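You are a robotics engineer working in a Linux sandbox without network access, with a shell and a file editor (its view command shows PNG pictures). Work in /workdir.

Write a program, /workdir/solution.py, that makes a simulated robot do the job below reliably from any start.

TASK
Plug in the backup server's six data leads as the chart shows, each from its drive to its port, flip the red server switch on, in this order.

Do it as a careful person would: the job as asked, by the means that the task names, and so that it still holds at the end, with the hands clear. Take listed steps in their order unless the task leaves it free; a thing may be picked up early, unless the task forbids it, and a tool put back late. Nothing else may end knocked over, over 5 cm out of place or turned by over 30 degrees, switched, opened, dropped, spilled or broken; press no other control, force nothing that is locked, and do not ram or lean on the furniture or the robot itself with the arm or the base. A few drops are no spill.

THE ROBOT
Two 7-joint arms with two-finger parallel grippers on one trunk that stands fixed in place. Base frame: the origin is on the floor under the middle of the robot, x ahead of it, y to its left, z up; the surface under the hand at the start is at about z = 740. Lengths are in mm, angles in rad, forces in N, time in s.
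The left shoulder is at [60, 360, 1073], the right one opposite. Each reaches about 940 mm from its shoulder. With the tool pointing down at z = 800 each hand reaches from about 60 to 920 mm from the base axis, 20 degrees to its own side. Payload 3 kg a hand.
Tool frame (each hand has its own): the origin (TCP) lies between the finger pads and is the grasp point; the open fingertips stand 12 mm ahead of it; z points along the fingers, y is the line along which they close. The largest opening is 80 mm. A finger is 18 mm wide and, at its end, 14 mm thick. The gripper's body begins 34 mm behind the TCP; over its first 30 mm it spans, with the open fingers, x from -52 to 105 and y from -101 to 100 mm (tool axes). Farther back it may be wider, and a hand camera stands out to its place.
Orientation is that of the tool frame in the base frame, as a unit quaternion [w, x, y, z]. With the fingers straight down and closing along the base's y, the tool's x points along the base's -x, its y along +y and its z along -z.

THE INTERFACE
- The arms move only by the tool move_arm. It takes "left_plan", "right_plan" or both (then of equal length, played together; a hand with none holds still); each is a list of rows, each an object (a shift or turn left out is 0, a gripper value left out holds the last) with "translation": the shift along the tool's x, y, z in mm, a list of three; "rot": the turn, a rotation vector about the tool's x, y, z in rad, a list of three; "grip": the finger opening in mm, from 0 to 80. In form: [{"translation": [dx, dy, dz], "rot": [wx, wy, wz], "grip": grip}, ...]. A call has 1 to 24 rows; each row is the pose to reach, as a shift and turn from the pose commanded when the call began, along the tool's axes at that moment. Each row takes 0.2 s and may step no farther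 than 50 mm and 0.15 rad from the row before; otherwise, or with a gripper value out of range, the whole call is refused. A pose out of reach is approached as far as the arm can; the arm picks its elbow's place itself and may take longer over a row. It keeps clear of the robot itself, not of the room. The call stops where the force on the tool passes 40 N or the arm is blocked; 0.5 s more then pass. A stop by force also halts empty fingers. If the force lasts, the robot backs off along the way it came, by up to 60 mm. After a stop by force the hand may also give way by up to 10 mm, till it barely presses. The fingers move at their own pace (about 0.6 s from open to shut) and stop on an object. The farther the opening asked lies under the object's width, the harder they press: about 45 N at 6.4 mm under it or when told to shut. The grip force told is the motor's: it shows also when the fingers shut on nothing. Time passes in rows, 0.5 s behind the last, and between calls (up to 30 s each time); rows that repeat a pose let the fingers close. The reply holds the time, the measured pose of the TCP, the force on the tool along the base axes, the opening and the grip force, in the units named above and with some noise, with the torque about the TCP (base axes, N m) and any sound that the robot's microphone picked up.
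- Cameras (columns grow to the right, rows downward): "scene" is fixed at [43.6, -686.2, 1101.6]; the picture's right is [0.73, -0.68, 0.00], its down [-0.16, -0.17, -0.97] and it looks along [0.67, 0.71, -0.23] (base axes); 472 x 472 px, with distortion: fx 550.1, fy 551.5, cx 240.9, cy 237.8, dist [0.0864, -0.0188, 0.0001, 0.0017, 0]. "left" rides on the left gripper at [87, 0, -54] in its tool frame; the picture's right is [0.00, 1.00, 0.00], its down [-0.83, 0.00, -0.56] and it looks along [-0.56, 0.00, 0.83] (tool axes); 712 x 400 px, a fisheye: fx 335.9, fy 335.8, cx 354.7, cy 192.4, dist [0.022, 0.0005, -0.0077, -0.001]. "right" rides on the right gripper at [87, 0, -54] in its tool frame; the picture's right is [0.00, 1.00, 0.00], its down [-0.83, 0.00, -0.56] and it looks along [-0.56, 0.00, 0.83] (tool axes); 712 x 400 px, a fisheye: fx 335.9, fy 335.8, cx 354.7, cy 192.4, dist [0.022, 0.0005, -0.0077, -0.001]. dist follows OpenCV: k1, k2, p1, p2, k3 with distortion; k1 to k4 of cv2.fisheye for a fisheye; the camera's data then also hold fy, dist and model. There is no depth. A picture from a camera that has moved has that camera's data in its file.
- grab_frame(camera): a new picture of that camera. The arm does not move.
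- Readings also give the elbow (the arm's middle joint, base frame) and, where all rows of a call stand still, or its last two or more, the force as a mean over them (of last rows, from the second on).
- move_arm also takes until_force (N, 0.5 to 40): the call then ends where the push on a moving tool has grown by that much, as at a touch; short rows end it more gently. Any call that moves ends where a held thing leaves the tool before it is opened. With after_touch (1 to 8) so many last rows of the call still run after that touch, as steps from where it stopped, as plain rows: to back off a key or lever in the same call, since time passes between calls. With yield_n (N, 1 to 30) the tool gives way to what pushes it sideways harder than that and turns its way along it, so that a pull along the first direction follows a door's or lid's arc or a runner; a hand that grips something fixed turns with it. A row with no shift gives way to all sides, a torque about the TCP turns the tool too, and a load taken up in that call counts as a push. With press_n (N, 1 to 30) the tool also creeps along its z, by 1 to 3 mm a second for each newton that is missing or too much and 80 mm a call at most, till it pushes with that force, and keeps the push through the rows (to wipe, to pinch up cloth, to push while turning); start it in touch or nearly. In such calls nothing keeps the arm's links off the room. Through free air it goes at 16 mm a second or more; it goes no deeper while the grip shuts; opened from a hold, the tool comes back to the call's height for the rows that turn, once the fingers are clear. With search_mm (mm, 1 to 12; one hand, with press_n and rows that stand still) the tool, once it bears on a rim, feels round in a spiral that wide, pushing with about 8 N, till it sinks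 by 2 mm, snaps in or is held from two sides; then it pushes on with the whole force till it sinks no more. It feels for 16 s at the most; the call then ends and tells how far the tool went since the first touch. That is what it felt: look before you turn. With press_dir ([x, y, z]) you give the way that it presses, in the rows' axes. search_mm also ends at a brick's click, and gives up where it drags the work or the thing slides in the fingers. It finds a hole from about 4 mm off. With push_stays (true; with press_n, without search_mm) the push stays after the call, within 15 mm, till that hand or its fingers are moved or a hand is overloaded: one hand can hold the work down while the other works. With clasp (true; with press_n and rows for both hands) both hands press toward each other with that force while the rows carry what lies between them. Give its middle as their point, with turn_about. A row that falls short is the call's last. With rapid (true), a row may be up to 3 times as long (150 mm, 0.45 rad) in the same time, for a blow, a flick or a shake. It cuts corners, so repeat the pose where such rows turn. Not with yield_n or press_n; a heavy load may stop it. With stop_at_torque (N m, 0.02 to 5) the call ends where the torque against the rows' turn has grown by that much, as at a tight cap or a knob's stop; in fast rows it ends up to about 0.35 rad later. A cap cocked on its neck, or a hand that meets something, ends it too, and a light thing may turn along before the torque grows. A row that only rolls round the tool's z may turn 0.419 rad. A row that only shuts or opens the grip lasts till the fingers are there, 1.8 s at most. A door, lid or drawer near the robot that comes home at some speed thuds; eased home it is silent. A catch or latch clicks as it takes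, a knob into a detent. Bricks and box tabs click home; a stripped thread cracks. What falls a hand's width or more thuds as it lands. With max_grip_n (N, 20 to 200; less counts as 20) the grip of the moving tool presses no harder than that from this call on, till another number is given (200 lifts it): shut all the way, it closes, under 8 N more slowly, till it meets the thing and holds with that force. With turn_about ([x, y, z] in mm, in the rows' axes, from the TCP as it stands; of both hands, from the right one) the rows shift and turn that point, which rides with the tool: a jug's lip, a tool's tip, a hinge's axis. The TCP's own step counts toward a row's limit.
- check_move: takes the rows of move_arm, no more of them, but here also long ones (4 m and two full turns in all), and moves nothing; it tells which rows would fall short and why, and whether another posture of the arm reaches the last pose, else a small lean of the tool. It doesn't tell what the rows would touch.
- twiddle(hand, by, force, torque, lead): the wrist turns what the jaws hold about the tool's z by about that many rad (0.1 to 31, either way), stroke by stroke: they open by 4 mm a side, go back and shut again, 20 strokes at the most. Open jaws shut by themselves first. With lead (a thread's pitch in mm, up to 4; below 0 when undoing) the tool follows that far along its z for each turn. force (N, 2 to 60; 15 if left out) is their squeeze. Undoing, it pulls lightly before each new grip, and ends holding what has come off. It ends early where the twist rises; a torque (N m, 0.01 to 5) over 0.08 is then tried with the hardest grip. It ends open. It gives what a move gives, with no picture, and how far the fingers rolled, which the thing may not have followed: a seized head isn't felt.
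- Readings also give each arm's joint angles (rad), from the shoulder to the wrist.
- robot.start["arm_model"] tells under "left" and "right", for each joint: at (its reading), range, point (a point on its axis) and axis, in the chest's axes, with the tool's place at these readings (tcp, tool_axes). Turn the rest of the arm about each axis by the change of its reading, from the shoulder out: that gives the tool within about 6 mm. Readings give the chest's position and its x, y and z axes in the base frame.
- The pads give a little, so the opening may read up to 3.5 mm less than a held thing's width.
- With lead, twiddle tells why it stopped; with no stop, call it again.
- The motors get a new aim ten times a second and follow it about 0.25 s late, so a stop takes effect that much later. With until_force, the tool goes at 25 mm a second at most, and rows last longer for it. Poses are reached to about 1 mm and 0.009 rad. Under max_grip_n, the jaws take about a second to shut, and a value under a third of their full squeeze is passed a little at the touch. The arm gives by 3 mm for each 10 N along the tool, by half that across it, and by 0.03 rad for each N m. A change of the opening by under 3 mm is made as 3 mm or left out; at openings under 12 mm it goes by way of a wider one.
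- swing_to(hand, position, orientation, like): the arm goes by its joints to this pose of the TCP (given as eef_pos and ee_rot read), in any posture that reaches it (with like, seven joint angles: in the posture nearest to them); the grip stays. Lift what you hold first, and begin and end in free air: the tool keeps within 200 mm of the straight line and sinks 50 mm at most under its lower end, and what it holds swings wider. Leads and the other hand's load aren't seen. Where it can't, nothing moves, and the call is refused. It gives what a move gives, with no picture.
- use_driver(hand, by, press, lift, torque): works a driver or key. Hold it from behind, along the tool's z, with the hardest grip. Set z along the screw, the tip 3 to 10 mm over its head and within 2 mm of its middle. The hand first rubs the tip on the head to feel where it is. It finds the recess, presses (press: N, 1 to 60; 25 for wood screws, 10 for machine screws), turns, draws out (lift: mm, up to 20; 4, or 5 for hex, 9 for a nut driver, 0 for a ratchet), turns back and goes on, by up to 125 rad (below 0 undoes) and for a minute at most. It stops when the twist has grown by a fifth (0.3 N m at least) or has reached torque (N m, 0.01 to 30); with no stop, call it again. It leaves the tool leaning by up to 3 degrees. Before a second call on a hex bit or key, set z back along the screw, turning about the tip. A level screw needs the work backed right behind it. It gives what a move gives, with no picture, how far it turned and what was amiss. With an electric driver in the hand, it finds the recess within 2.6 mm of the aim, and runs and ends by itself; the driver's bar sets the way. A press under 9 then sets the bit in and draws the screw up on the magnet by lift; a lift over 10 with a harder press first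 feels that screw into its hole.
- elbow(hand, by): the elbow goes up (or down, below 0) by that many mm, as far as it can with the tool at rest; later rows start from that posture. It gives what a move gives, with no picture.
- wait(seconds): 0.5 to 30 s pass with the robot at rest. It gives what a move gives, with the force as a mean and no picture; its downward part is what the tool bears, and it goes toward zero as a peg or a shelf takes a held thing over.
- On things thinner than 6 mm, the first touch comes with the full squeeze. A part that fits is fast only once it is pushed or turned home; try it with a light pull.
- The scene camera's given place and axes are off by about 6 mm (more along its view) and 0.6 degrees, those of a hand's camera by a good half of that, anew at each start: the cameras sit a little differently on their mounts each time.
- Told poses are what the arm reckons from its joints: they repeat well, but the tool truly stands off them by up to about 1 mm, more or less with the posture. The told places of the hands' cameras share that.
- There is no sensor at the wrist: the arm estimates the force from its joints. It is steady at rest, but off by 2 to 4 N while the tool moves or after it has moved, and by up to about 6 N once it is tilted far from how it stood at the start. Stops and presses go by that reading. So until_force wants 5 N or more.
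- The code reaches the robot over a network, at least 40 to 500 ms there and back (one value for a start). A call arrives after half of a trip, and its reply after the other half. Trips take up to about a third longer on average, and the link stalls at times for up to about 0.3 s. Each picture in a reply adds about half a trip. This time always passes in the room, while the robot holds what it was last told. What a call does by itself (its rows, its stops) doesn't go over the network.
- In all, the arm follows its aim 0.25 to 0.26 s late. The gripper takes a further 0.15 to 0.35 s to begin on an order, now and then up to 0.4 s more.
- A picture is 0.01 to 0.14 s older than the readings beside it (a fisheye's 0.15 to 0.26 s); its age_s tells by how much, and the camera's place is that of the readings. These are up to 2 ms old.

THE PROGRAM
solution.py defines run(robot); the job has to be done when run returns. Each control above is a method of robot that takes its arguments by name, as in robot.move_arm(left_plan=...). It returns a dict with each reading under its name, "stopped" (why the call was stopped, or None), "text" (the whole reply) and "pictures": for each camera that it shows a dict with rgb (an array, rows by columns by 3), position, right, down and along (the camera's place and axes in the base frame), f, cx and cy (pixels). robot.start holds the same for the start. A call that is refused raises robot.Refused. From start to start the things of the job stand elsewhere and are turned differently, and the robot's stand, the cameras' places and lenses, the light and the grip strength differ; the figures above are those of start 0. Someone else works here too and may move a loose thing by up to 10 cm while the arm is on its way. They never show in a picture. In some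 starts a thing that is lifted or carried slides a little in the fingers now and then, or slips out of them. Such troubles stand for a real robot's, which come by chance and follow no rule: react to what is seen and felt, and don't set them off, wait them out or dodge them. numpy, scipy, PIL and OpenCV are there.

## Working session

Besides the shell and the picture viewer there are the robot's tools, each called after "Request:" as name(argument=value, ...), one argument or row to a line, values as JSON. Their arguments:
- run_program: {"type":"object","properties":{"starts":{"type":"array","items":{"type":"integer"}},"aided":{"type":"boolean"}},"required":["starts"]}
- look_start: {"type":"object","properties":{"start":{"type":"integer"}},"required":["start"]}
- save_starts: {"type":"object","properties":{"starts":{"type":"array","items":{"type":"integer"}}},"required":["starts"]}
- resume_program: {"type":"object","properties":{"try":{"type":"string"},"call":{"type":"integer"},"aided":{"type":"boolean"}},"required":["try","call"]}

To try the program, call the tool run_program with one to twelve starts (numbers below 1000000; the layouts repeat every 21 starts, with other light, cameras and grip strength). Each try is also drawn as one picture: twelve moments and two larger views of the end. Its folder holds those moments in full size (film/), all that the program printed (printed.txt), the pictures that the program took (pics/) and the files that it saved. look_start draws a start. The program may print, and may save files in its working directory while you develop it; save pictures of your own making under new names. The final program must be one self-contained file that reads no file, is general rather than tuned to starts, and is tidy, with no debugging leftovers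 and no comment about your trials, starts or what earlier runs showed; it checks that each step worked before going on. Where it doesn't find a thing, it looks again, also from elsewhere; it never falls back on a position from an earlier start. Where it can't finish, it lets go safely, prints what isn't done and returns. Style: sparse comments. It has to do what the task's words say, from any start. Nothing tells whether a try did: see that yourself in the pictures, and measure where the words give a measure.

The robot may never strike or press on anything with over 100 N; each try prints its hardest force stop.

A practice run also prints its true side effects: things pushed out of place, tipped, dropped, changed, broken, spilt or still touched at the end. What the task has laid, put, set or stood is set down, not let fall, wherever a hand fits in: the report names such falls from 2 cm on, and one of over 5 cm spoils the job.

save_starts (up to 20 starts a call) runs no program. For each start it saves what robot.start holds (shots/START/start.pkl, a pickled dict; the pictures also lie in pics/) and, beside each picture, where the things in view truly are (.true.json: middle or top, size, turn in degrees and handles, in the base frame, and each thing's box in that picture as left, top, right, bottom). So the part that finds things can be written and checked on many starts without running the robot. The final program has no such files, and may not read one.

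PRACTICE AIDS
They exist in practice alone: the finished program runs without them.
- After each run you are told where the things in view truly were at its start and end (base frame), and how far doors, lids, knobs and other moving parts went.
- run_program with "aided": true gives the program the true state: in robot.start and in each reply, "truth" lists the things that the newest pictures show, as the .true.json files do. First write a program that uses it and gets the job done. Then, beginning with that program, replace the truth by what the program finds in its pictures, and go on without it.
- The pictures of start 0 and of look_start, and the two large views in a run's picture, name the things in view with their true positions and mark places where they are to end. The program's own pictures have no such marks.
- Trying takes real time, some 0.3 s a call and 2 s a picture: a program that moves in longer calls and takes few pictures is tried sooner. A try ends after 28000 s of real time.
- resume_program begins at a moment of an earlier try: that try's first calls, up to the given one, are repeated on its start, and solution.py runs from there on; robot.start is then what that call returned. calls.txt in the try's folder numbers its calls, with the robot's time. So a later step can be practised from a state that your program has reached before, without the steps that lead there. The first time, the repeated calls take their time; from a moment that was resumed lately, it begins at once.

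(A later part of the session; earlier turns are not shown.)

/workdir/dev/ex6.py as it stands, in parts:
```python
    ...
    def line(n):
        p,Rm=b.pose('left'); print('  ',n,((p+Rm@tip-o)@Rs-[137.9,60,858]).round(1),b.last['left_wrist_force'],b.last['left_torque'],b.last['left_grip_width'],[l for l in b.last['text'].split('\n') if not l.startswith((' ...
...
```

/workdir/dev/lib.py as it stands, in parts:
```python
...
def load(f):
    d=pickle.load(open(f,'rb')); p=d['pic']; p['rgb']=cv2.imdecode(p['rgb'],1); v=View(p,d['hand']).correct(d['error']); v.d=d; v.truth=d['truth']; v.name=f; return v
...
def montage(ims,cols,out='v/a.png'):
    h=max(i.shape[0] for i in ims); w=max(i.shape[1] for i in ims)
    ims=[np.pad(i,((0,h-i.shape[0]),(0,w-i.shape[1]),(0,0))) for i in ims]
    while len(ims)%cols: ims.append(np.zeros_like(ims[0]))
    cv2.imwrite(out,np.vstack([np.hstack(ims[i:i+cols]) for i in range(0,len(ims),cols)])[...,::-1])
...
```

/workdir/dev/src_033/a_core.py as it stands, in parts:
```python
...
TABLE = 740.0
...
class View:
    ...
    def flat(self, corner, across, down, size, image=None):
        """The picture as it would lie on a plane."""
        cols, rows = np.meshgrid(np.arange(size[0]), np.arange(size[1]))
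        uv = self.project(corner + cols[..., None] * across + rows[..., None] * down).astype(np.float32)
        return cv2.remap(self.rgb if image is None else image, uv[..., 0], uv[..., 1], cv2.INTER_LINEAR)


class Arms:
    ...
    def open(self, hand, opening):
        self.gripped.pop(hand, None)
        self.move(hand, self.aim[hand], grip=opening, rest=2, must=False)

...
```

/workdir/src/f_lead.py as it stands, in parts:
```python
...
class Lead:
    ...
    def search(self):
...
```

View /workdir/v/a.png

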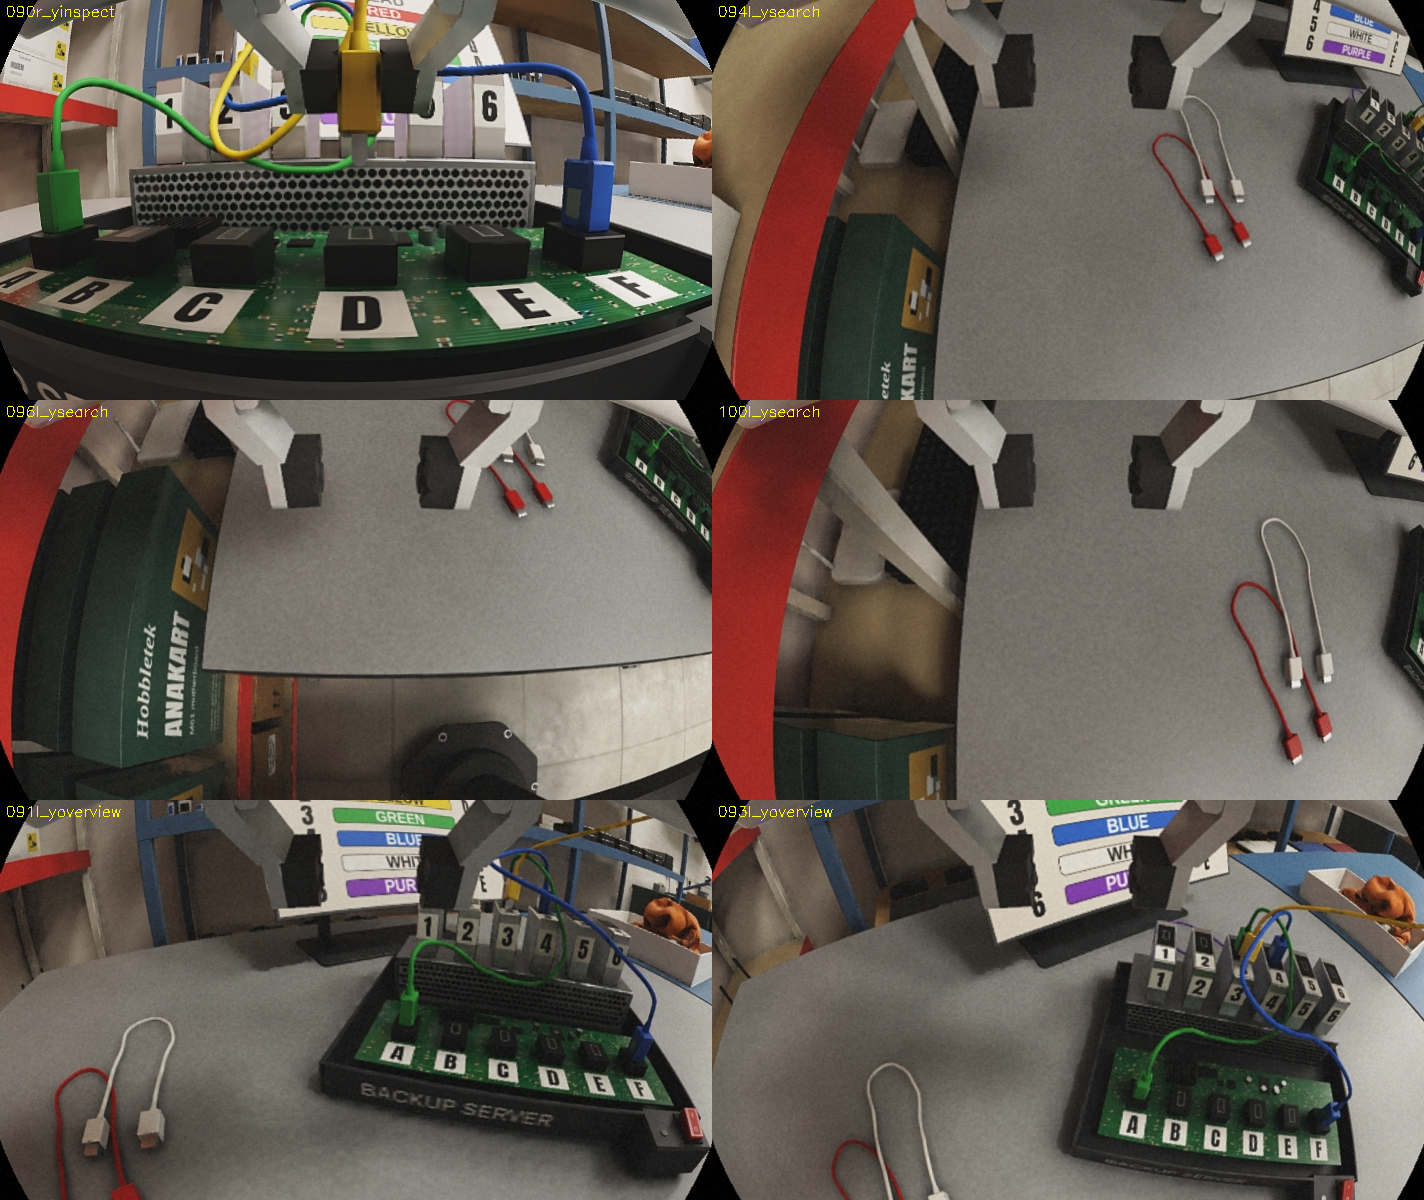

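```bash
cd /workdir && cat dev/lib.py && cat dev/show.py && grep -n "def lying_plugs" -A62 src/c_plug.py && ls shots | head -30
```

```text
import glob,pickle,time,sys,os
exec(''.join(open(f).read() for f in sorted(glob.glob('/workdir/src/*.py'))))
np.set_printoptions(precision=2,suppress=True,linewidth=170)
def old(f,h=None): return View(pickle.load(open(f,'rb'))['pic'],h)

def load(f):
    d=pickle.load(open(f,'rb')); p=d['pic']; p['rgb']=cv2.imdecode(p['rgb'],1); v=View(p,d['hand']).correct(d['error']); v.d=d; v.truth=d['truth']; v.name=f; return v
def state(run):
    d=pickle.load(open(run+'/state.pk','rb')); return Frame(*d['server']),Frame(*d['chart']),d
def montage(ims,cols,out='v/a.png'):
    h=max(i.shape[0] for i in ims); w=max(i.shape[1] for i in ims)
    ims=[np.pad(i,((0,h-i.shape[0]),(0,w-i.shape[1]),(0,0))) for i in ims]
    while len(ims)%cols: ims.append(np.zeros_like(ims[0]))
    cv2.imwrite(out,np.vstack([np.hstack(ims[i:i+cols]) for i in range(0,len(ims),cols)])[...,::-1])
def shown(v,s=1):
    im=cv2.resize(np.ascontiguousarray(v.rgb[::-1,::-1]),None,fx=s,fy=s,interpolation=cv2.INTER_AREA); cv2.putText(im,v.name.split('/')[-1][:-3],(5,16),0,0.5,(255,255,0),1); return im
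def draw(v,plug,half=60,s=3,img=None,col=(255,0,255)):
    c=v.project(plug.origin); x0,y0=np.clip((c-half).astype(int),0,np.array(v.rgb.shape[1::-1])-2*half)
    src=v.rgb if img is None else np.repeat((img*255).astype(np.uint8)[...,None],3,2)
    im=cv2.resize(src[y0:y0+2*half,x0:x0+2*half],None,fx=s,fy=s,interpolation=cv2.INTER_CUBIC)
    for p in v.project(plug_outline(v,plug,True)[0]): cv2.circle(im,tuple((((p-[x0,y0])+.5)*s-.5).round().astype(int).tolist()),1,col,-1)
    return np.ascontiguousarray(im[::-1,::-1])
def versus(plug,truth,colour):
    ts=[t for t in truth or [] if t['name']==colour+' plug']
    if not ts: return 'no truth'
    c=plug(0.5*Z); t=min(ts,key=lambda t:np.linalg.norm(t['centre']-c)); w=plug.R[:,0]
    return f"d{(c-t['centre']).round(1)} yaw{wrap(np.arctan2(w[1],w[0])-t['yaw']*DEG,np.pi)/DEG:.0f} tilt{np.arccos(-plug.R[2,2])/DEG:.0f}/{t['tilt']}"
exec(open('/workdir/dev/lib.py').read())
cols,s=int(sys.argv[1]),float(sys.argv[2])
montage([shown(load(f),s) for f in sys.argv[3:]],cols)
125:def lying_plugs(view, colour, allowed):
126-    """The plugs of a colour on the table, best first, as (share of the outline seen, frame)."""
127-    image = table_map(view, colour)
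128-    corner, size, pitch = np.array([1000.0, 760.0, TABLE + 10]), (760, 370), 2.0
129-    flat = view.flat(corner, -pitch * Y, -pitch * X, size, image)
130-    cols, rows = np.meshgrid(np.arange(-21, 22), np.arange(-21, 22))
131-    turns = np.arange(0, 360, 15) * DEG
132-    scores = []
133-    for yaw in turns:
134-        a, w, _ = np.moveaxis(np.stack([-pitch * rows, -pitch * cols, 0 * rows], -1) @ turn(Z * yaw), -1, 0)
135-        body = (abs(a) < 10.5) & (abs(w) < 7)
136-        ring = (abs(w) > 13) & (abs(w) < 19) & (abs(a) < 20) | (a > 27) & (a < 34) & (abs(w) < 14)
137-        tail = (a < -15) & (a > -34) & (abs(w) < 2.5)
138-        bank = (a < -20) & (a > -34) & (abs(w) > 7) & (abs(w) < 13)
139-        fat, thin = (cv2.filter2D(flat, -1, (on / on.sum() - off / off.sum()).astype(np.float32))
140-                     for on, off in ((body, ring), (tail, bank)))
141-        scores.append(np.maximum(fat, 0) * np.clip(thin + 0.3, 0, 1))
142-    cols, rows = np.meshgrid(*map(np.arange, size))
143-    places = corner - pitch * (rows[..., None] * X + cols[..., None] * Y)
144-    score, found = np.max(scores, 0) * allowed(places), []
145-    for _ in range(5):
146-        at = np.unravel_index(score.argmax(), score.shape)
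147-        if score[at] < 0.2:
148-            break
149-        axis = turn(Z * turns[np.argmax([s[at] for s in scores])]) @ X
150-        start = Frame(places[at] - 4 * Z, np.array([np.cross(Z, axis), Z, axis]).T)
151-        scale = view.f[0] / np.linalg.norm(start.origin - view.pos)
152-        reaches = [max(2, round(mm * scale)) for mm in (5, 4, 3, 2, 1)]
153-        plug, shares = fit_plug([(view, image)], start, [5, 0.7, 5, 0.03, 0.3, 0.03], reaches)
154-        found.append((np.sqrt(score[at] * shares[0]), plug))
155-        score[np.linalg.norm(places - places[at], axis=2) < 20] = 0
156-    return sorted(found, key=lambda f: -f[0])
157-
158-
159-def cord_map(view, image, near):
160-    scale = view.f[0] / np.linalg.norm(near - view.pos)
161-    return cv2.GaussianBlur(image, (0, 0), 1.5 * scale) - cv2.GaussianBlur(image, (0, 0), 6 * scale)
162-
163-
164-def cord_bend(masks, plug):
165-    """How the cord stands off the hanging plug's axis at the height of the gripper's body."""
166-    grid = lattice(*[np.arange(-15, 15.1, 1.5)] * 2, [0]) @ plug.R.T
167-    bends = grid + 66 * (Z - plug.R[:, 2] * plug.R[2, 2])
168-    s = np.linspace(0.3, 1.15, 10)[:, None, None]
169-    cords = plug.origin - (20 + 58 * s) * plug.R[:, 2] + s ** 1.6 * bends
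170-    score = np.mean([sample(cord_map(view, image, plug.origin), view.project(cords)) for view, image in masks], (0, 1))
171-    return bends[(score - 0.003 * np.linalg.norm(grid, axis=1)).argmax()]
172-
173-
174-def hanging_plug(masks, edges, near, span):
175-    """The plug that hangs about there, and the shares of its outline seen in each picture."""
176-    places = near + lattice(*[np.arange(-s, s + 1, 3.0) for s in span])
177-    cords, vote = [cord_map(*mask, near) for mask in masks], 0
178-    for view, image in masks:
179-        scale = view.f[0] / np.linalg.norm(near - view.pos)
180-        small, wide, large = (cv2.blur(image, (int(a * scale), int(b * scale))) for a, b in ((13, 22), (40, 22), (30, 60)))
181-        vote = vote + sample(small - 0.6 * wide - 0.6 * large, view.project(places))
182-    axes = unit(lattice(*[np.arange(-1.2, 1.21, 0.08)] * 2, [-1]))
183-    starts = []
184-    for _ in range(6):
185-        at = vote.argmax()
186-        tails = places[at] - axes[:, None] * np.array([20, 27, 34])[:, None]
187-        cord = sum(sample(c, view.project(tails)).mean(1) for (view, _), c in zip(masks, cords))
0
1
10
11
12
13
14
15
16
17
18
19
2
3
4
5
6
7
8
9
```

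```bash
cd /workdir && cat > dev/t21.py <<'E'
exec(open('/workdir/dev/lib.py').read())
ims=[]
for run in sorted(glob.glob('runs/034_*'))+sorted(glob.glob('runs/028_*')):
    fl=sorted(glob.glob(run+'/*l_*search.pk'))[0]; fr=sorted(glob.glob(run+'/*r_*search.pk'))[0]
    a,b=[load(f).flat(np.array([1100.,900,TABLE]),-4*Y,-4*X,(450,230)) for f in (fl,fr)]
    im=a.copy(); im[:,225:]=b[:,225:]
    for y in (-700,-600,-500,500,600,700): cv2.line(im,((900-y)//4,0),((900-y)//4,8),(255,0,255),1); cv2.line(im,((900-y)//4,170),((900-y)//4,180),(255,0,255),1)
    cv2.putText(im,run[5:],(170,222),0,0.5,(255,255,0),1)
    ims.append(im)
montage(ims,3)
E
python3 dev/t21.py
```

```text
(no output)
```

View /workdir/v/a.png

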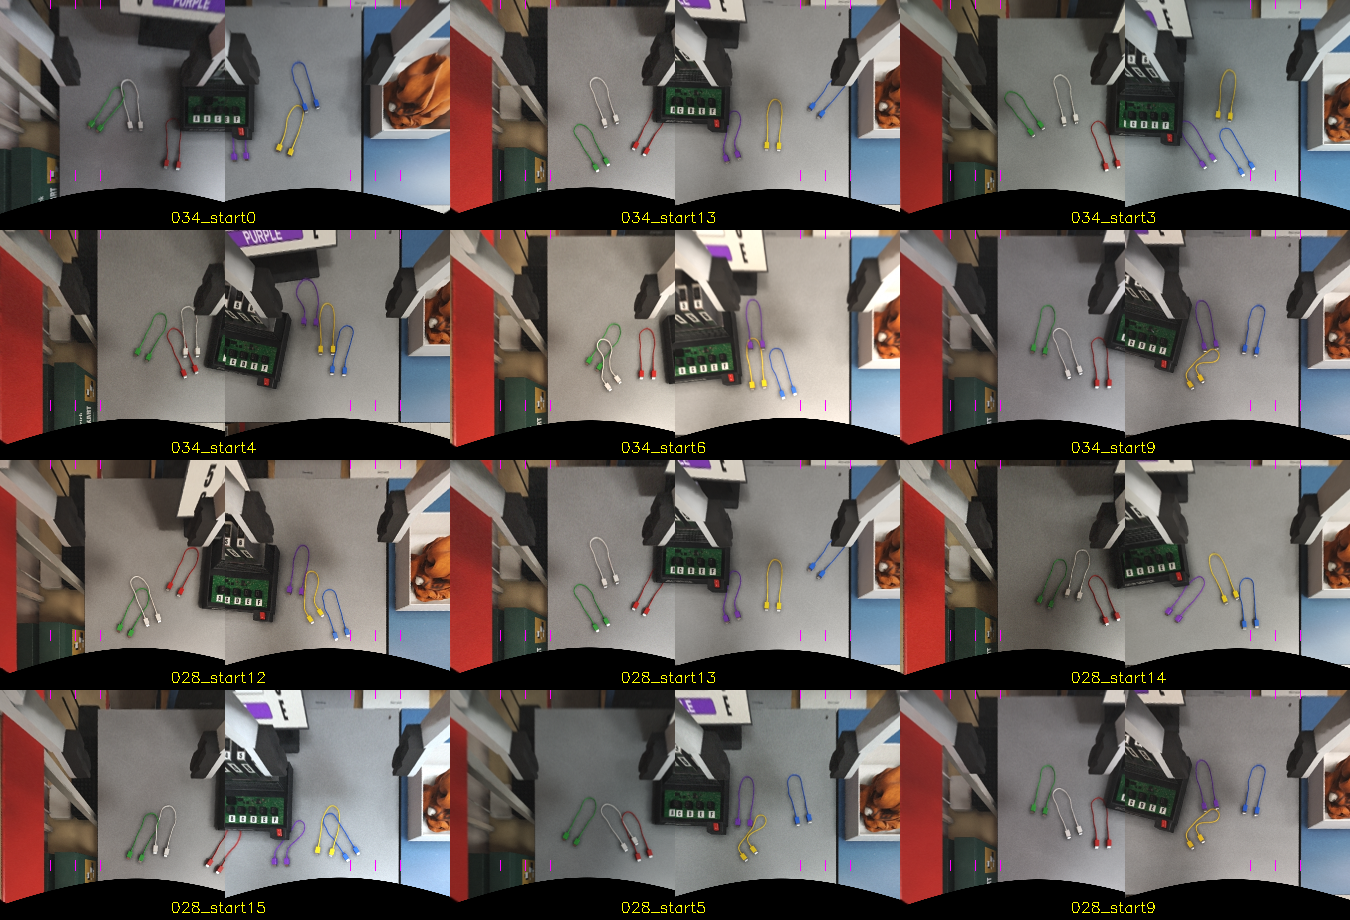

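```bash
cd /workdir && cat dev/x1.py; python3 dev/show.py 2 1 runs/034_start13/091*.pk runs/034_start13/092*.pk runs/034_start13/094*.pk runs/034_start13/093*.pk; grep -n "SERVER_BOXES =\|WALL =" -A1 src/b_server.py; grep -h "draw_out" runs/033_start10/log.txt | cut -c1-200
```

```text
def run(robot):
    room=Room(robot); rows=room.survey(); arms=room.arms
    lead=Lead(room,*[r for r in rows if r[0]=='red'][0]); LAST[0]=lead; COL[0]='red'
    lead.pick(); hand=list(arms.gripped)[0]
    lead.hoist(hand)
    room.follow([room.view_from(OTHER[hand],*room.server((-170,-70,920),(30,-40,810)))])
    TAG[0]='reach'
    for h in (OTHER[hand],):
      for x in (365,400):
        lead.spot[0]=x
        for sp in (62,75):
            for ln in (45,65,85):
                arms.swing(h,(lead.spot+[30,200*OUT[h],80],attitude(outward(h,100),43*DEG)))
                R=attitude(outward(h,sp),ln*DEG); p=lead.spot+7*Z
                note(x,sp,ln)
                arms.swing(h,(p+45*grip_axes(R,lead.port.grip)[0],R),rest=0); arms.move(h,(p,R),must=False)
    lead.set_down()
7:WALL = np.array([-43.0, 147.5, 769.0])
8-PORT_LABELS = [(np.array([-29.0, v, 767.7]), 12.3 * X, 11.3 * Y) for v in ROW]
--
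12:SERVER_BOXES = [((-60, -150, 740), (178, 150, 770)), ((-98, -146, 740), (-52, -84, 786)),
13-                ((-14, -112, 740), (14, 112, 781)), ((80, -122, 740), (176, 122, 822)),
  56.8 rdraw_out move l p[379 221 768] hd-21 ln12 w16.1 F[ 0 -1  1] el[ 212  299 1356] q[ 0.4  0.3  0.   2.7 -0.   0.4  0. ] stopped in row 13 (left hand): the force on the tool changed by as much as 
  59.7 rdraw_out swin r p[ 569   57 1022] hd4 ln0 w80.0 F[0 0 1] el[ 207 -236 1337] q[ 0.7  0.4 -0.   1.7  0.   1.1  0.6] 
  62.2 rdraw_out move r p[ 568   58 1021] hd4 ln0 w11.5 F[ 0 -1  1] el[ 208 -236 1336] q[ 0.7  0.4 -0.   1.7  0.   1.1  0.6] 
  64.3 rdraw_out move r p[568  58 801] hd4 ln0 w11.5 F[1 0 0] el[ 266 -188 1259] q[ 0.7  0.7 -0.   1.8  0.   0.7  0.6] 
  66.3 rdraw_out move r p[568  59 781] hd4 ln0 w11.5 F[1 0 1] el[ 272 -183 1248] q[ 0.7  0.7 -0.   1.8  0.   0.6  0.6] 
  67.7 rdraw_out move r p[568  59 781] hd4 ln0 w3.9 F[1 1 1] el[ 272 -183 1248] q[ 0.7  0.8 -0.   1.8  0.   0.6  0.6] 
  71.2 rdraw_out move r p[572  58 805] hd4 ln4 w3.9 F[  0  -2 -21] el[ 273 -192 1254] q[0.7 0.7 0.  1.7 0.  0.8 0.6] 
  75.8 rdraw_out move l p[320 305 766] hd-21 ln20 w16.1 F[1 0 3] el[ 198  326 1367] q[ 0.3  0.2 -0.1  2.9 -0.1  0.4 -0.1] 
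  79.8 rdraw_out move r p[568  59 783] hd4 ln0 w3.9 F[-2 -5 -7] el[ 272 -185 1249] q[ 0.7  0.7 -0.   1.8  0.   0.6  0.6] 
  82.0 rdraw_out move r p[568  59 783] hd4 ln0 w12.0 F[ 2 -1  1] el[ 272 -185 1249] q[ 0.7  0.7 -0.   1.8  0.   0.6  0.6] 
```

View /workdir/v/a.png

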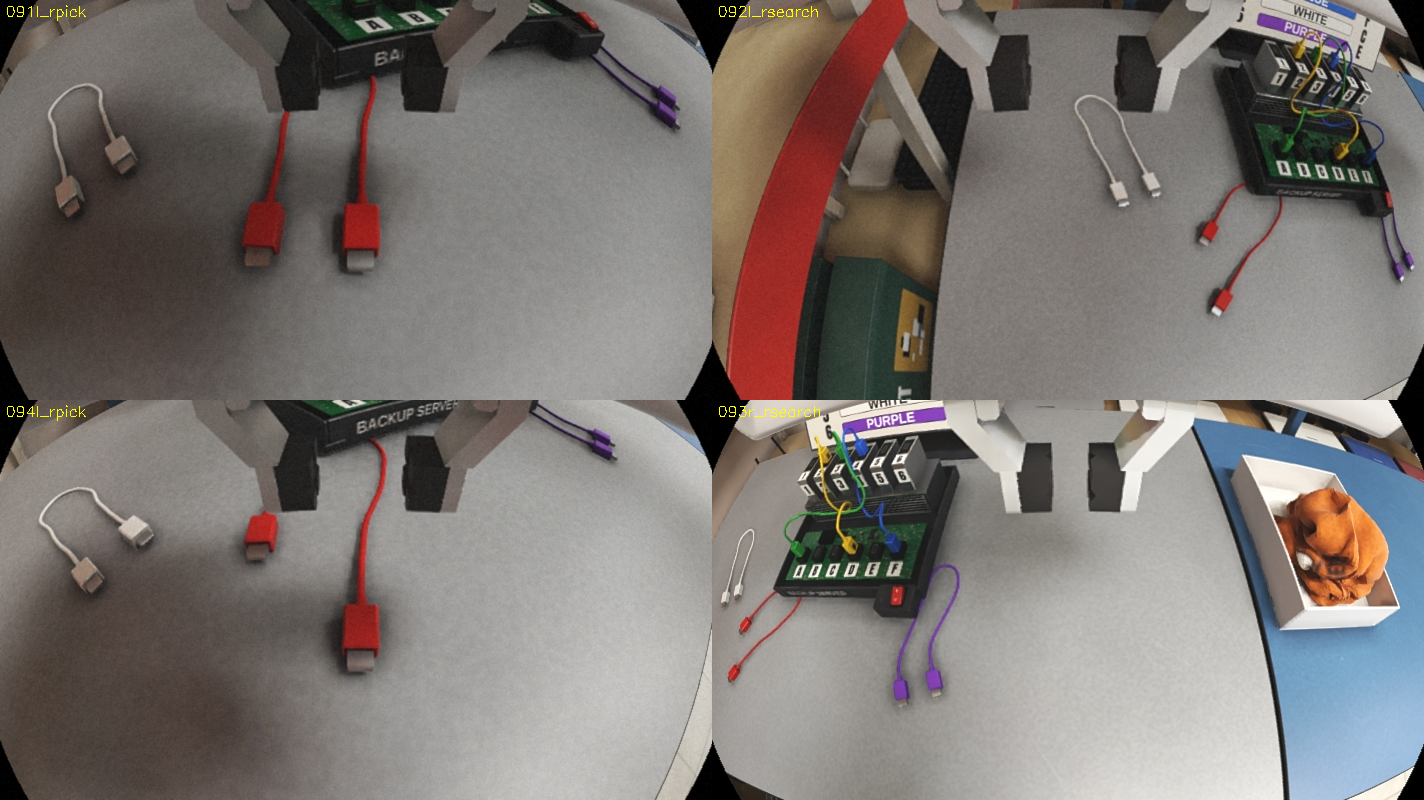

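```bash
cd /workdir && grep -n -B8 -A3 "would meet\|leant" runs/028_start9/log.txt | cut -c1-420 | head -40; cat dev/t20.py
```

```text
447- 673.3 rhanging swin l p[ 478   54 1005] hd-146 ln43 w50.1 F[1 0 3] el[ 261  436 1319] q[ 2.4 -0.6 -1.8  2.   0.1  1.2 -2. ] left hand out of reach, approached as far as the arm can: row 1
448- 675.1 rhanging move l p[ 452   81 1004] hd-123 ln43 w50.1 F[ 1 -1  0] el[ 184  454 1360] q[ 1.9 -0.5 -1.5  2.4  0.4  0.9 -1.9] 
449- 676.3 rhanging elbo l p[ 452   80 1005] hd-123 ln43 w50.1 F[0 0 2] el[ 149  370 1387] q[ 1.9 -0.1 -1.5  2.3  0.7  1.1 -2.1] left hand out of reach, approached as far as the arm can: row 1
450- 679.5 rhanging swin l p[ 416   94 1005] hd-100 ln43 w50.1 F[ 1 -2  1] el[  66  366 1399] q[ 0.6 -0.2 -0.1  2.6  1.   0.8 -2. ] 
451- 680.4 rhanging move l p[ 416   94 1005] hd-100 ln43 w50.1 F[ 1 -2  1] el[  66  366 1399] q[ 0.6 -0.2 -0.1  2.6  1.   0.8 -2. ] 
452-   # shares [0.88, 0.91, 0.92] d[-1.2  1.4 -0.6] yaw1 tilt12/12
453-   # HANG 115 [ 6.  4. -1.] d[-1.2  1.4 -0.6] yaw1 tilt12/12 bend [-15.   7.   3.]
454-   # TWIST 0
455: 682.7 rcatch swin l p[438  53 975] hd-121 ln44 w50.1 F[1 0 2] el[ 151  314 1383] q[ 0.6  0.1 -0.1  2.3  0.9  1.1 -2.2] the left forearm leant on something, up to 20 N | stops so far: 1 | stopped (left hand): the arm was blocked; the commanded pose is now the measured one
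456-   # SETBACK catch a swing ended early: stopped (left hand): the arm was blocked; the commanded pose is now the measured one
457- 690.2 rrise move l p[ 457   79 1070] hd-121 ln44 w50.1 F[1 0 2] el[ 184  485 1348] q[-1.3  0.6  1.8  2.3  0.2  1.1 -1.7] stops so far: 1
458- 691.1 rrise elbo l p[ 457   79 1070] hd-121 ln44 w50.1 F[0 0 2] el[ 184  485 1348] q[-1.3  0.6  1.8  2.3  0.2  1.1 -1.7] left hand out of reach, approached as far as the arm can: row 1 | stops so far: 1
--
464- 704.4 rhanging elbo l p[ 479   53 1004] hd-146 ln43 w50.1 F[1 1 1] el[ 262  439 1317] q[ 2.4 -0.6 -1.8  2.   0.1  1.2 -2. ] left hand out of reach, approached as far as the arm can: row 1 | stops so far: 1
465- 708.9 rhanging swin l p[ 451   80 1004] hd-123 ln43 w50.1 F[0 0 3] el[ 134  331 1390] q[ 0.6 -0.  -0.2  2.3  0.8  1.2 -2.2] stops so far: 1
466- 709.7 rhanging move l p[ 451   80 1005] hd-123 ln43 w50.1 F[0 0 2] el[ 134  331 1390] q[ 0.6 -0.  -0.2  2.3  0.8  1.2 -2.2] stops so far: 1
467- 711.2 rhanging swin l p[ 416   94 1004] hd-100 ln43 w50.1 F[ 0 -1  2] el[  66  366 1399] q[ 0.6 -0.2 -0.1  2.6  1.   0.8 -2. ] stops so far: 1
468- 712.0 rhanging move l p[ 416   94 1004] hd-100 ln43 w50.1 F[ 0 -1  2] el[  67  366 1399] q[ 0.6 -0.2 -0.1  2.6  1.   0.8 -2. ] stops so far: 1
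469-   # shares [0.93, 0.89, 0.94] d[-0.8  1.4 -0.3] yaw-0 tilt12/12
470-   # HANG 118 [ 6.  4. -1.] d[-0.8  1.4 -0.3] yaw-0 tilt12/12 bend [-15.   6.   3.]
471-   # TWIST 0
472: 714.4 rcatch swin l p[435  53 975] hd-121 ln44 w50.1 F[0 0 3] el[ 150  314 1383] q[ 0.6  0.1 -0.1  2.3  0.8  1.1 -2.1] the left forearm leant on something, up to 21 N | stops so far: 2 | stopped (left hand): the arm was blocked; the commanded pose is now the measured one
473-   # SETBACK catch a swing ended early: stopped (left hand): the arm was blocked; the commanded pose is now the measured one
474- 721.9 rrise move l p[ 456   79 1069] hd-121 ln44 w50.1 F[0 0 1] el[ 188  486 1345] q[-1.2  0.6  1.8  2.3  0.2  1.1 -1.6] stops so far: 2
475- 722.9 rrise elbo l p[ 456   79 1070] hd-121 ln44 w50.1 F[0 0 1] el[ 188  487 1345] q[-1.2  0.6  1.8  2.2  0.2  1.1 -1.6] left hand out of reach, approached as far as the arm can: row 1 | stops so far: 2
--
481- 736.0 rhanging elbo l p[ 478   54 1005] hd-146 ln43 w50.1 F[0 0 1] el[ 262  438 1318] q[ 2.4 -0.6 -1.8  2.   0.1  1.2 -2. ] left hand out of reach, approached as far as the arm can: row 1 | stops so far: 2
482- 740.4 rhanging swin l p[ 452   80 1005] hd-123 ln43 w50.1 F[1 0 2] el[ 133  331 1390] q[ 0.6 -0.  -0.2  2.3  0.8  1.2 -2.2] stops so far: 2
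483- 741.2 rhanging move l p[ 452   80 1005] hd-123 ln43 w50.1 F[1 0 2] el[ 133  331 1390] q[ 0.6 -0.  -0.2  2.3  0.8  1.2 -2.2] stops so far: 2
484- 742.7 rhanging swin l p[ 417   94 1004] hd-100 ln43 w50.1 F[1 0 1] el[  67  369 1399] q[ 0.6 -0.2 -0.1  2.6  1.   0.8 -2. ] stops so far: 2
485- 743.6 rhanging move l p[ 417   94 1004] hd-100 ln43 w50.1 F[1 0 1] el[  68  369 1399] q[ 0.6 -0.2 -0.1  2.6  1.   0.8 -2. ] stops so far: 2
486-   # shares [0.93, 0.89, 0.95] d[-1.2  0.8 -0.7] yaw1 tilt12/12
487-   # HANG 121 [ 6.  4. -1.] d[-1.2  0.8 -0.7] yaw1 tilt12/12 bend [-13.   7.   3.]
488-   # TWIST 0
489: 746.2 rcatch swin l p[445  34 934] hd-141 ln50 w50.1 F[1 1 2] el[ 229  282 1341] q[ 0.4  0.4  0.   2.   0.7  1.4 -2.3] the left forearm leant on something, up to 9 N | stops so far: 2
490- 747.0 rcatch move l p[445  34 934] hd-141 ln50 w50.1 F[1 1 2] el[ 228  282 1342] q[ 0.4  0.3  0.   2.   0.7  1.4 -2.3] stops so far: 2
491: 750.3 rcatch move l p[413   8 936] hd-141 ln50 w50.1 F[1 1 2] el[ 245  335 1341] q[-0.2  0.4  0.7  2.1  0.5  1.2 -2.1] the left forearm leant on something, up to 19 N | stops so far: 2
492-   # AROUND 123 moved [-2.4 -0.2 -3.3] d[-1.6 -0.5 -0.9] yaw1 tilt13/13
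493: 752.3 rcatch move l p[410   6 938] hd-142 ln50 w50.1 F[1 1 2] el[ 256  348 1334] q[-0.3  0.4  0.9  2.1  0.4  1.2 -2. ] the left forearm leant on something, up to 14 N | stops so far: 2
494-   # AROUND 124 moved [-0.1 -0.1 -0. ] d[-1.7 -0.4 -0.8] yaw1 tilt13/13
import re,glob
rows=[]
for f in sorted(glob.glob('runs/02[78]*/log.txt')):
    last={}; L=open(f).read().split('\n')
    for i,l in enumerate(L):
        m=re.match(r'\s*([\d.]+) (\w+) (\w+) (\w) p\[([^\]]*)\] hd(-?\d+) ln(\d+)',l)
        if m:
            h=m[4]; o=1 if h=='l' else -1; sp=(-o*int(m[6])-80+180)%360-180+80
            last[h]=(sp,[int(x) for x in m[5].split()],int(m[7]))
        if '# HELD' in l and 'catch' in L[i-1]:
            h=l.split()[3][0]; o='r' if h=='l' else 'l'
            bad=any(('leant' in x or 'would meet' in x) for x in L[i-16:i+4])
            rows.append((last[o][0],last[h][0],last[h][2],last[o][1],bad,f[5:16]))
for r in sorted(rows):
    if r[0]<15 or r[0]>175 or r[4]: print(r)
import numpy as np
print(len(rows),np.histogram([r[0] for r in rows],np.arange(-90,271,30)))
```

```bash
cd /workdir && awk '/LEAD white/{c++} c==1' runs/034_start4/log.txt | grep -B8 -A3 "SETBACK" | cut -c1-330 | head -40; awk '/LEAD white/{c++} c==1' runs/034_start4/log.txt | head -3 | cut -c1-400
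```

```text
1402.4 wcatch move l p[398   4 937] hd-115 ln49 w11.4 F[0 0 2] el[ 129  306 1388] q[ 0.7  0.  -0.   2.5  1.4  0.7 -2.7] stops so far: 1, the hardest at 49 N
   # HELD 192 left off [-0.8 -0.3 -0.1] lean 47 w 11.4 True d[ 0.5  1.7 -0.6] yaw1 tilt16/16
1405.2 wto_drive move l p[400  50 960] hd-100 ln48 w11.4 F[ 0 -2  2] el[ 102  337 1396] q[ 0.6 -0.1 -0.1  2.6  1.3  0.8 -2.2] stops so far: 1, the hardest at 49 N
1405.2 wto_drive move r p[ 400  -67 1199] hd90 ln0 w16.1 F[-1  0 -1] el[  14 -353 1396] q[ 0.4 -0.4  0.3  2.1  0.1  1.4 -1. ] stops so far: 1, the hardest at 49 N
1407.3 wto_drive move l p[ 400  110 1090] hd-90 ln25 w11.4 F[0 0 2] el[ -18  387 1389] q[ 0.4 -0.5  0.1  2.6  0.5  0.9 -1.4] stops so far: 1, the hardest at 49 N
1407.3 wto_drive move r p[ 400 -110 1090] hd90 ln25 w16.1 F[-2  0  1] el[ -15 -392 1389] q[ 0.5 -0.5  0.1  2.6  0.5  0.9 -1.4] stops so far: 1, the hardest at 49 N
1411.3 wto_drive move l p[ 704  -94 1042] hd-90 ln1 w11.4 F[1 0 2] el[ 321  179 1149] q[ 0.6  1.1  0.1  0.4 -0.1  1.6 -0.9] left hand out of reach, approached as far as the arm can: row 13 (row 13: the arm is stretched; short by 17.0 mm and 0.017 rad) | stops so far: 1, the hardest at 49 N
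1411.3 wto_drive move r p[ 647 -306 1017] hd90 ln20 w16.1 F[-2  0  0] el[ 198 -347 1369] q[ 0.2  0.2 -0.2  2.   0.5  1.  -1.8] left hand out of reach, approached as far as the arm can: row 13 (row 13: the arm is stretched; short by 17.0 mm and 0.017 rad) | stops so far: 1, the hardest at 49 N
   # SETBACK to_drive a move ended early: out of reach
1415.5 wto_drive move l p[ 400  111 1089] hd-90 ln25 w11.4 F[ 1 -1  2] el[ -17  388 1389] q[ 0.4 -0.5  0.1  2.6  0.5  0.9 -1.4] stops so far: 1, the hardest at 49 N
1415.5 wto_drive move r p[ 400 -109 1089] hd90 ln25 w16.1 F[-2 -1  0] el[ -14 -391 1390] q[ 0.5 -0.5  0.1  2.6  0.5  0.9 -1.4] stops so far: 1, the hardest at 49 N
1419.5 wto_drive move l p[ 704  -94 1041] hd-90 ln1 w11.4 F[1 0 2] el[ 319  181 1161] q[ 0.6  1.   0.1  0.5 -0.1  1.6 -0.9] left hand out of reach, approached as far as the arm can: row 13 (row 13: the arm is stretched; short by 17.0 mm and 0.017 rad) | stops so far: 1, the hardest at 49 N
1419.5 wto_drive move r p[ 646 -306 1016] hd90 ln20 w16.1 F[-1  1  0] el[ 199 -347 1368] q[ 0.2  0.2 -0.2  2.   0.5  1.  -1.8] left hand out of reach, approached as far as the arm can: row 13 (row 13: the arm is stretched; short by 17.0 mm and 0.017 rad) | stops so far: 1, the hardest at 49 N
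   # SETBACK to_drive a move ended early: out of reach
1423.6 wto_drive move l p[ 400  111 1090] hd-90 ln25 w11.4 F[1 0 1] el[ -18  388 1389] q[ 0.4 -0.5  0.1  2.6  0.5  0.9 -1.4] stops so far: 1, the hardest at 49 N
1423.6 wto_drive move r p[ 400 -110 1090] hd90 ln25 w16.1 F[-1  0  0] el[ -16 -392 1389] q[ 0.5 -0.5  0.1  2.6  0.5  0.9 -1.4] stops so far: 1, the hardest at 49 N
1428.0 wto_drive move l p[ 704  -93 1042] hd-90 ln1 w11.4 F[ 2 -1  1] el[ 322  177 1142] q[ 0.6  1.1  0.1  0.4 -0.1  1.6 -0.9] left hand out of reach, approached as far as the arm can: row 13 (row 13: the arm is stretched; short by 17.0 mm and 0.017 rad) | stops so far: 1, the hardest at 49 N
1428.0 wto_drive move r p[ 647 -306 1016] hd90 ln20 w16.1 F[-2  0  0] el[ 198 -348 1369] q[ 0.2  0.2 -0.2  2.   0.5  1.  -1.8] left hand out of reach, approached as far as the arm can: row 13 (row 13: the arm is stretched; short by 17.0 mm and 0.017 rad) | stops so far: 1, the hardest at 49 N
   # SETBACK to_drive a move ended early: out of reach
1432.2 wto_drive move l p[ 400  109 1091] hd-90 ln25 w11.4 F[1 0 2] el[ -23  379 1388] q[ 0.4 -0.5  0.1  2.6  0.6  0.9 -1.4] stops so far: 1, the hardest at 49 N
1432.2 wto_drive move r p[ 400 -111 1091] hd90 ln25 w16.1 F[-1  0  0] el[ -16 -391 1389] q[ 0.4 -0.5  0.1  2.6  0.5  0.9 -1.4] stops so far: 1, the hardest at 49 N
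1436.3 wto_drive move l p[ 703  -94 1042] hd-90 ln1 w11.4 F[1 0 1] el[ 321  178 1148] q[ 0.6  1.1  0.1  0.4 -0.1  1.6 -0.9] left hand out of reach, approached as far as the arm can: row 13 (row 13: the arm is stretched; short by 17.0 mm and 0.017 rad) | stops so far: 1, the hardest at 49 N
1436.3 wto_drive move r p[ 647 -306 1018] hd90 ln20 w16.1 F[-1  0  0] el[ 198 -348 1369] q[ 0.2  0.2 -0.2  2.   0.5  1.  -1.8] left hand out of reach, approached as far as the arm can: row 13 (row 13: the arm is stretched; short by 17.0 mm and 0.017 rad) | stops so far: 1, the hardest at 49 N
   # SETBACK to_drive a move ended early: out of reach
1440.6 wto_drive move l p[ 400  110 1089] hd-90 ln25 w11.4 F[ 0 -1  2] el[ -19  381 1389] q[ 0.4 -0.5  0.1  2.6  0.6  0.9 -1.4] stops so far: 1, the hardest at 49 N
1440.6 wto_drive move r p[ 401 -110 1090] hd90 ln25 w16.1 F[-1  0  0] el[ -14 -391 1390] q[ 0.4 -0.5  0.1  2.6  0.5  0.9 -1.4] stops so far: 1, the hardest at 49 N
1444.7 wto_drive move l p[ 704  -94 1041] hd-90 ln1 w11.4 F[1 0 2] el[ 321  177 1144] q[ 0.6  1.1  0.1  0.4 -0.1  1.6 -0.9] left hand out of reach, approached as far as the arm can: row 13 (row 13: the arm is stretched; short by 17.0 mm and 0.017 rad) | stops so far: 1, the hardest at 49 N
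1444.7 wto_drive move r p[ 647 -306 1016] hd90 ln20 w16.1 F[-2  0  1] el[ 199 -348 1368] q[ 0.2  0.2 -0.2  2.   0.5  1.  -1.8] left hand out of reach, approached as far as the arm can: row 13 (row 13: the arm is stretched; short by 17.0 mm and 0.017 rad) | stops so far: 1, the hardest at 49 N
   # SETBACK to_drive a move ended early: out of reach
1449.6 wto_drive move l p[ 401  110 1090] hd-90 ln25 w11.4 F[ 0 -1  2] el[ -19  382 1389] q[ 0.4 -0.5  0.1  2.6  0.6  0.9 -1.4] stops so far: 1, the hardest at 49 N
1449.6 wto_drive move r p[ 400 -110 1091] hd90 ln25 w16.1 F[-1  0  0] el[ -16 -390 1389] q[ 0.4 -0.5  0.1  2.6  0.5  0.9 -1.4] stops so far: 1, the hardest at 49 N
1453.6 wto_drive move l p[ 705  -93 1042] hd-90 ln1 w11.4 F[1 0 2] el[ 320  180 1154] q[ 0.6  1.1  0.1  0.5 -0.1  1.6 -0.9] left hand out of reach, approached as far as the arm can: row 13 (row 13: the arm is stretched; short by 18.0 mm and 0.017 rad) | stops so far: 1, the hardest at 49 N
1453.6 wto_drive move r p[ 646 -307 1016] hd90 ln20 w16.1 F[-1  0  0] el[ 198 -348 1369] q[ 0.2  0.2 -0.2  2.   0.5  1.  -1.8] left hand out of reach, approached as far as the arm can: row 13 (row 13: the arm is stretched; short by 18.0 mm and 0.017 rad) | stops so far: 1, the hardest at 49 N
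   # SETBACK to_drive a move ended early: out of reach
1457.9 wset_down move l p[ 536   21 1000] hd-39 ln0 w11.4 F[ 1 -1  1] el[ 176  284 1369] q[ 0.5  0.2  0.1  2.  -0.   0.9 -0. ] stops so far: 1, the hardest at 49 N
1457.9 wset_down move r p[ 382 -177 1001] hd-38 ln0 w16.3 F[-1  0  0] el[ -14 -358 1391] q[ 0.3 -0.5  0.3  2.7  0.2  0.9  1.1] stops so far: 1, the hardest at 49 N
1468.8 wset_down move l p[534  20 768] hd-38 ln0 w11.4 F[1 0 3] el[ 272  226 1282] q[ 0.5  0.6  0.1  2.1 -0.1  0.5  0. ] stops so far: 1, the hardest at 49 N
--
1538.3 psearch swin l p[655 400 982] hd0 ln19 w50.4 F[0 0 1] el[ 265  369 1327] q[-0.   0.4 -0.   1.7 -0.   1.4 -0.1] stops so far: 1, the hardest at 49 N
1539.3 psearch move l p[655 400 982] hd0 ln19 w50.4 F[-2 -1  1] el[ 265  368 1327] q[-0.   0.4 -0.   1.7 -0.   1.4 -0.1] stops so far: 1, the hardest at 49 N
   # LEAD white
1243.2 wpick swin l p[ 470  350 1070] hd0 ln8 w25.3 F[1 0 1] el[  35  361 1399] q[ 0.  -0.3 -0.   2.4  0.   1.2  0. ] stops so far: 1, the hardest at 49 N
1244.3 wpick swin r p[ 470 -460 1070] hd-0 ln8 w26.0 F[0 1 0] el[  48 -357 1399] q[-0.2 -0.3  0.   2.4 -0.   1.2 -0.2] stops so far: 1, the hardest at 49 N
```

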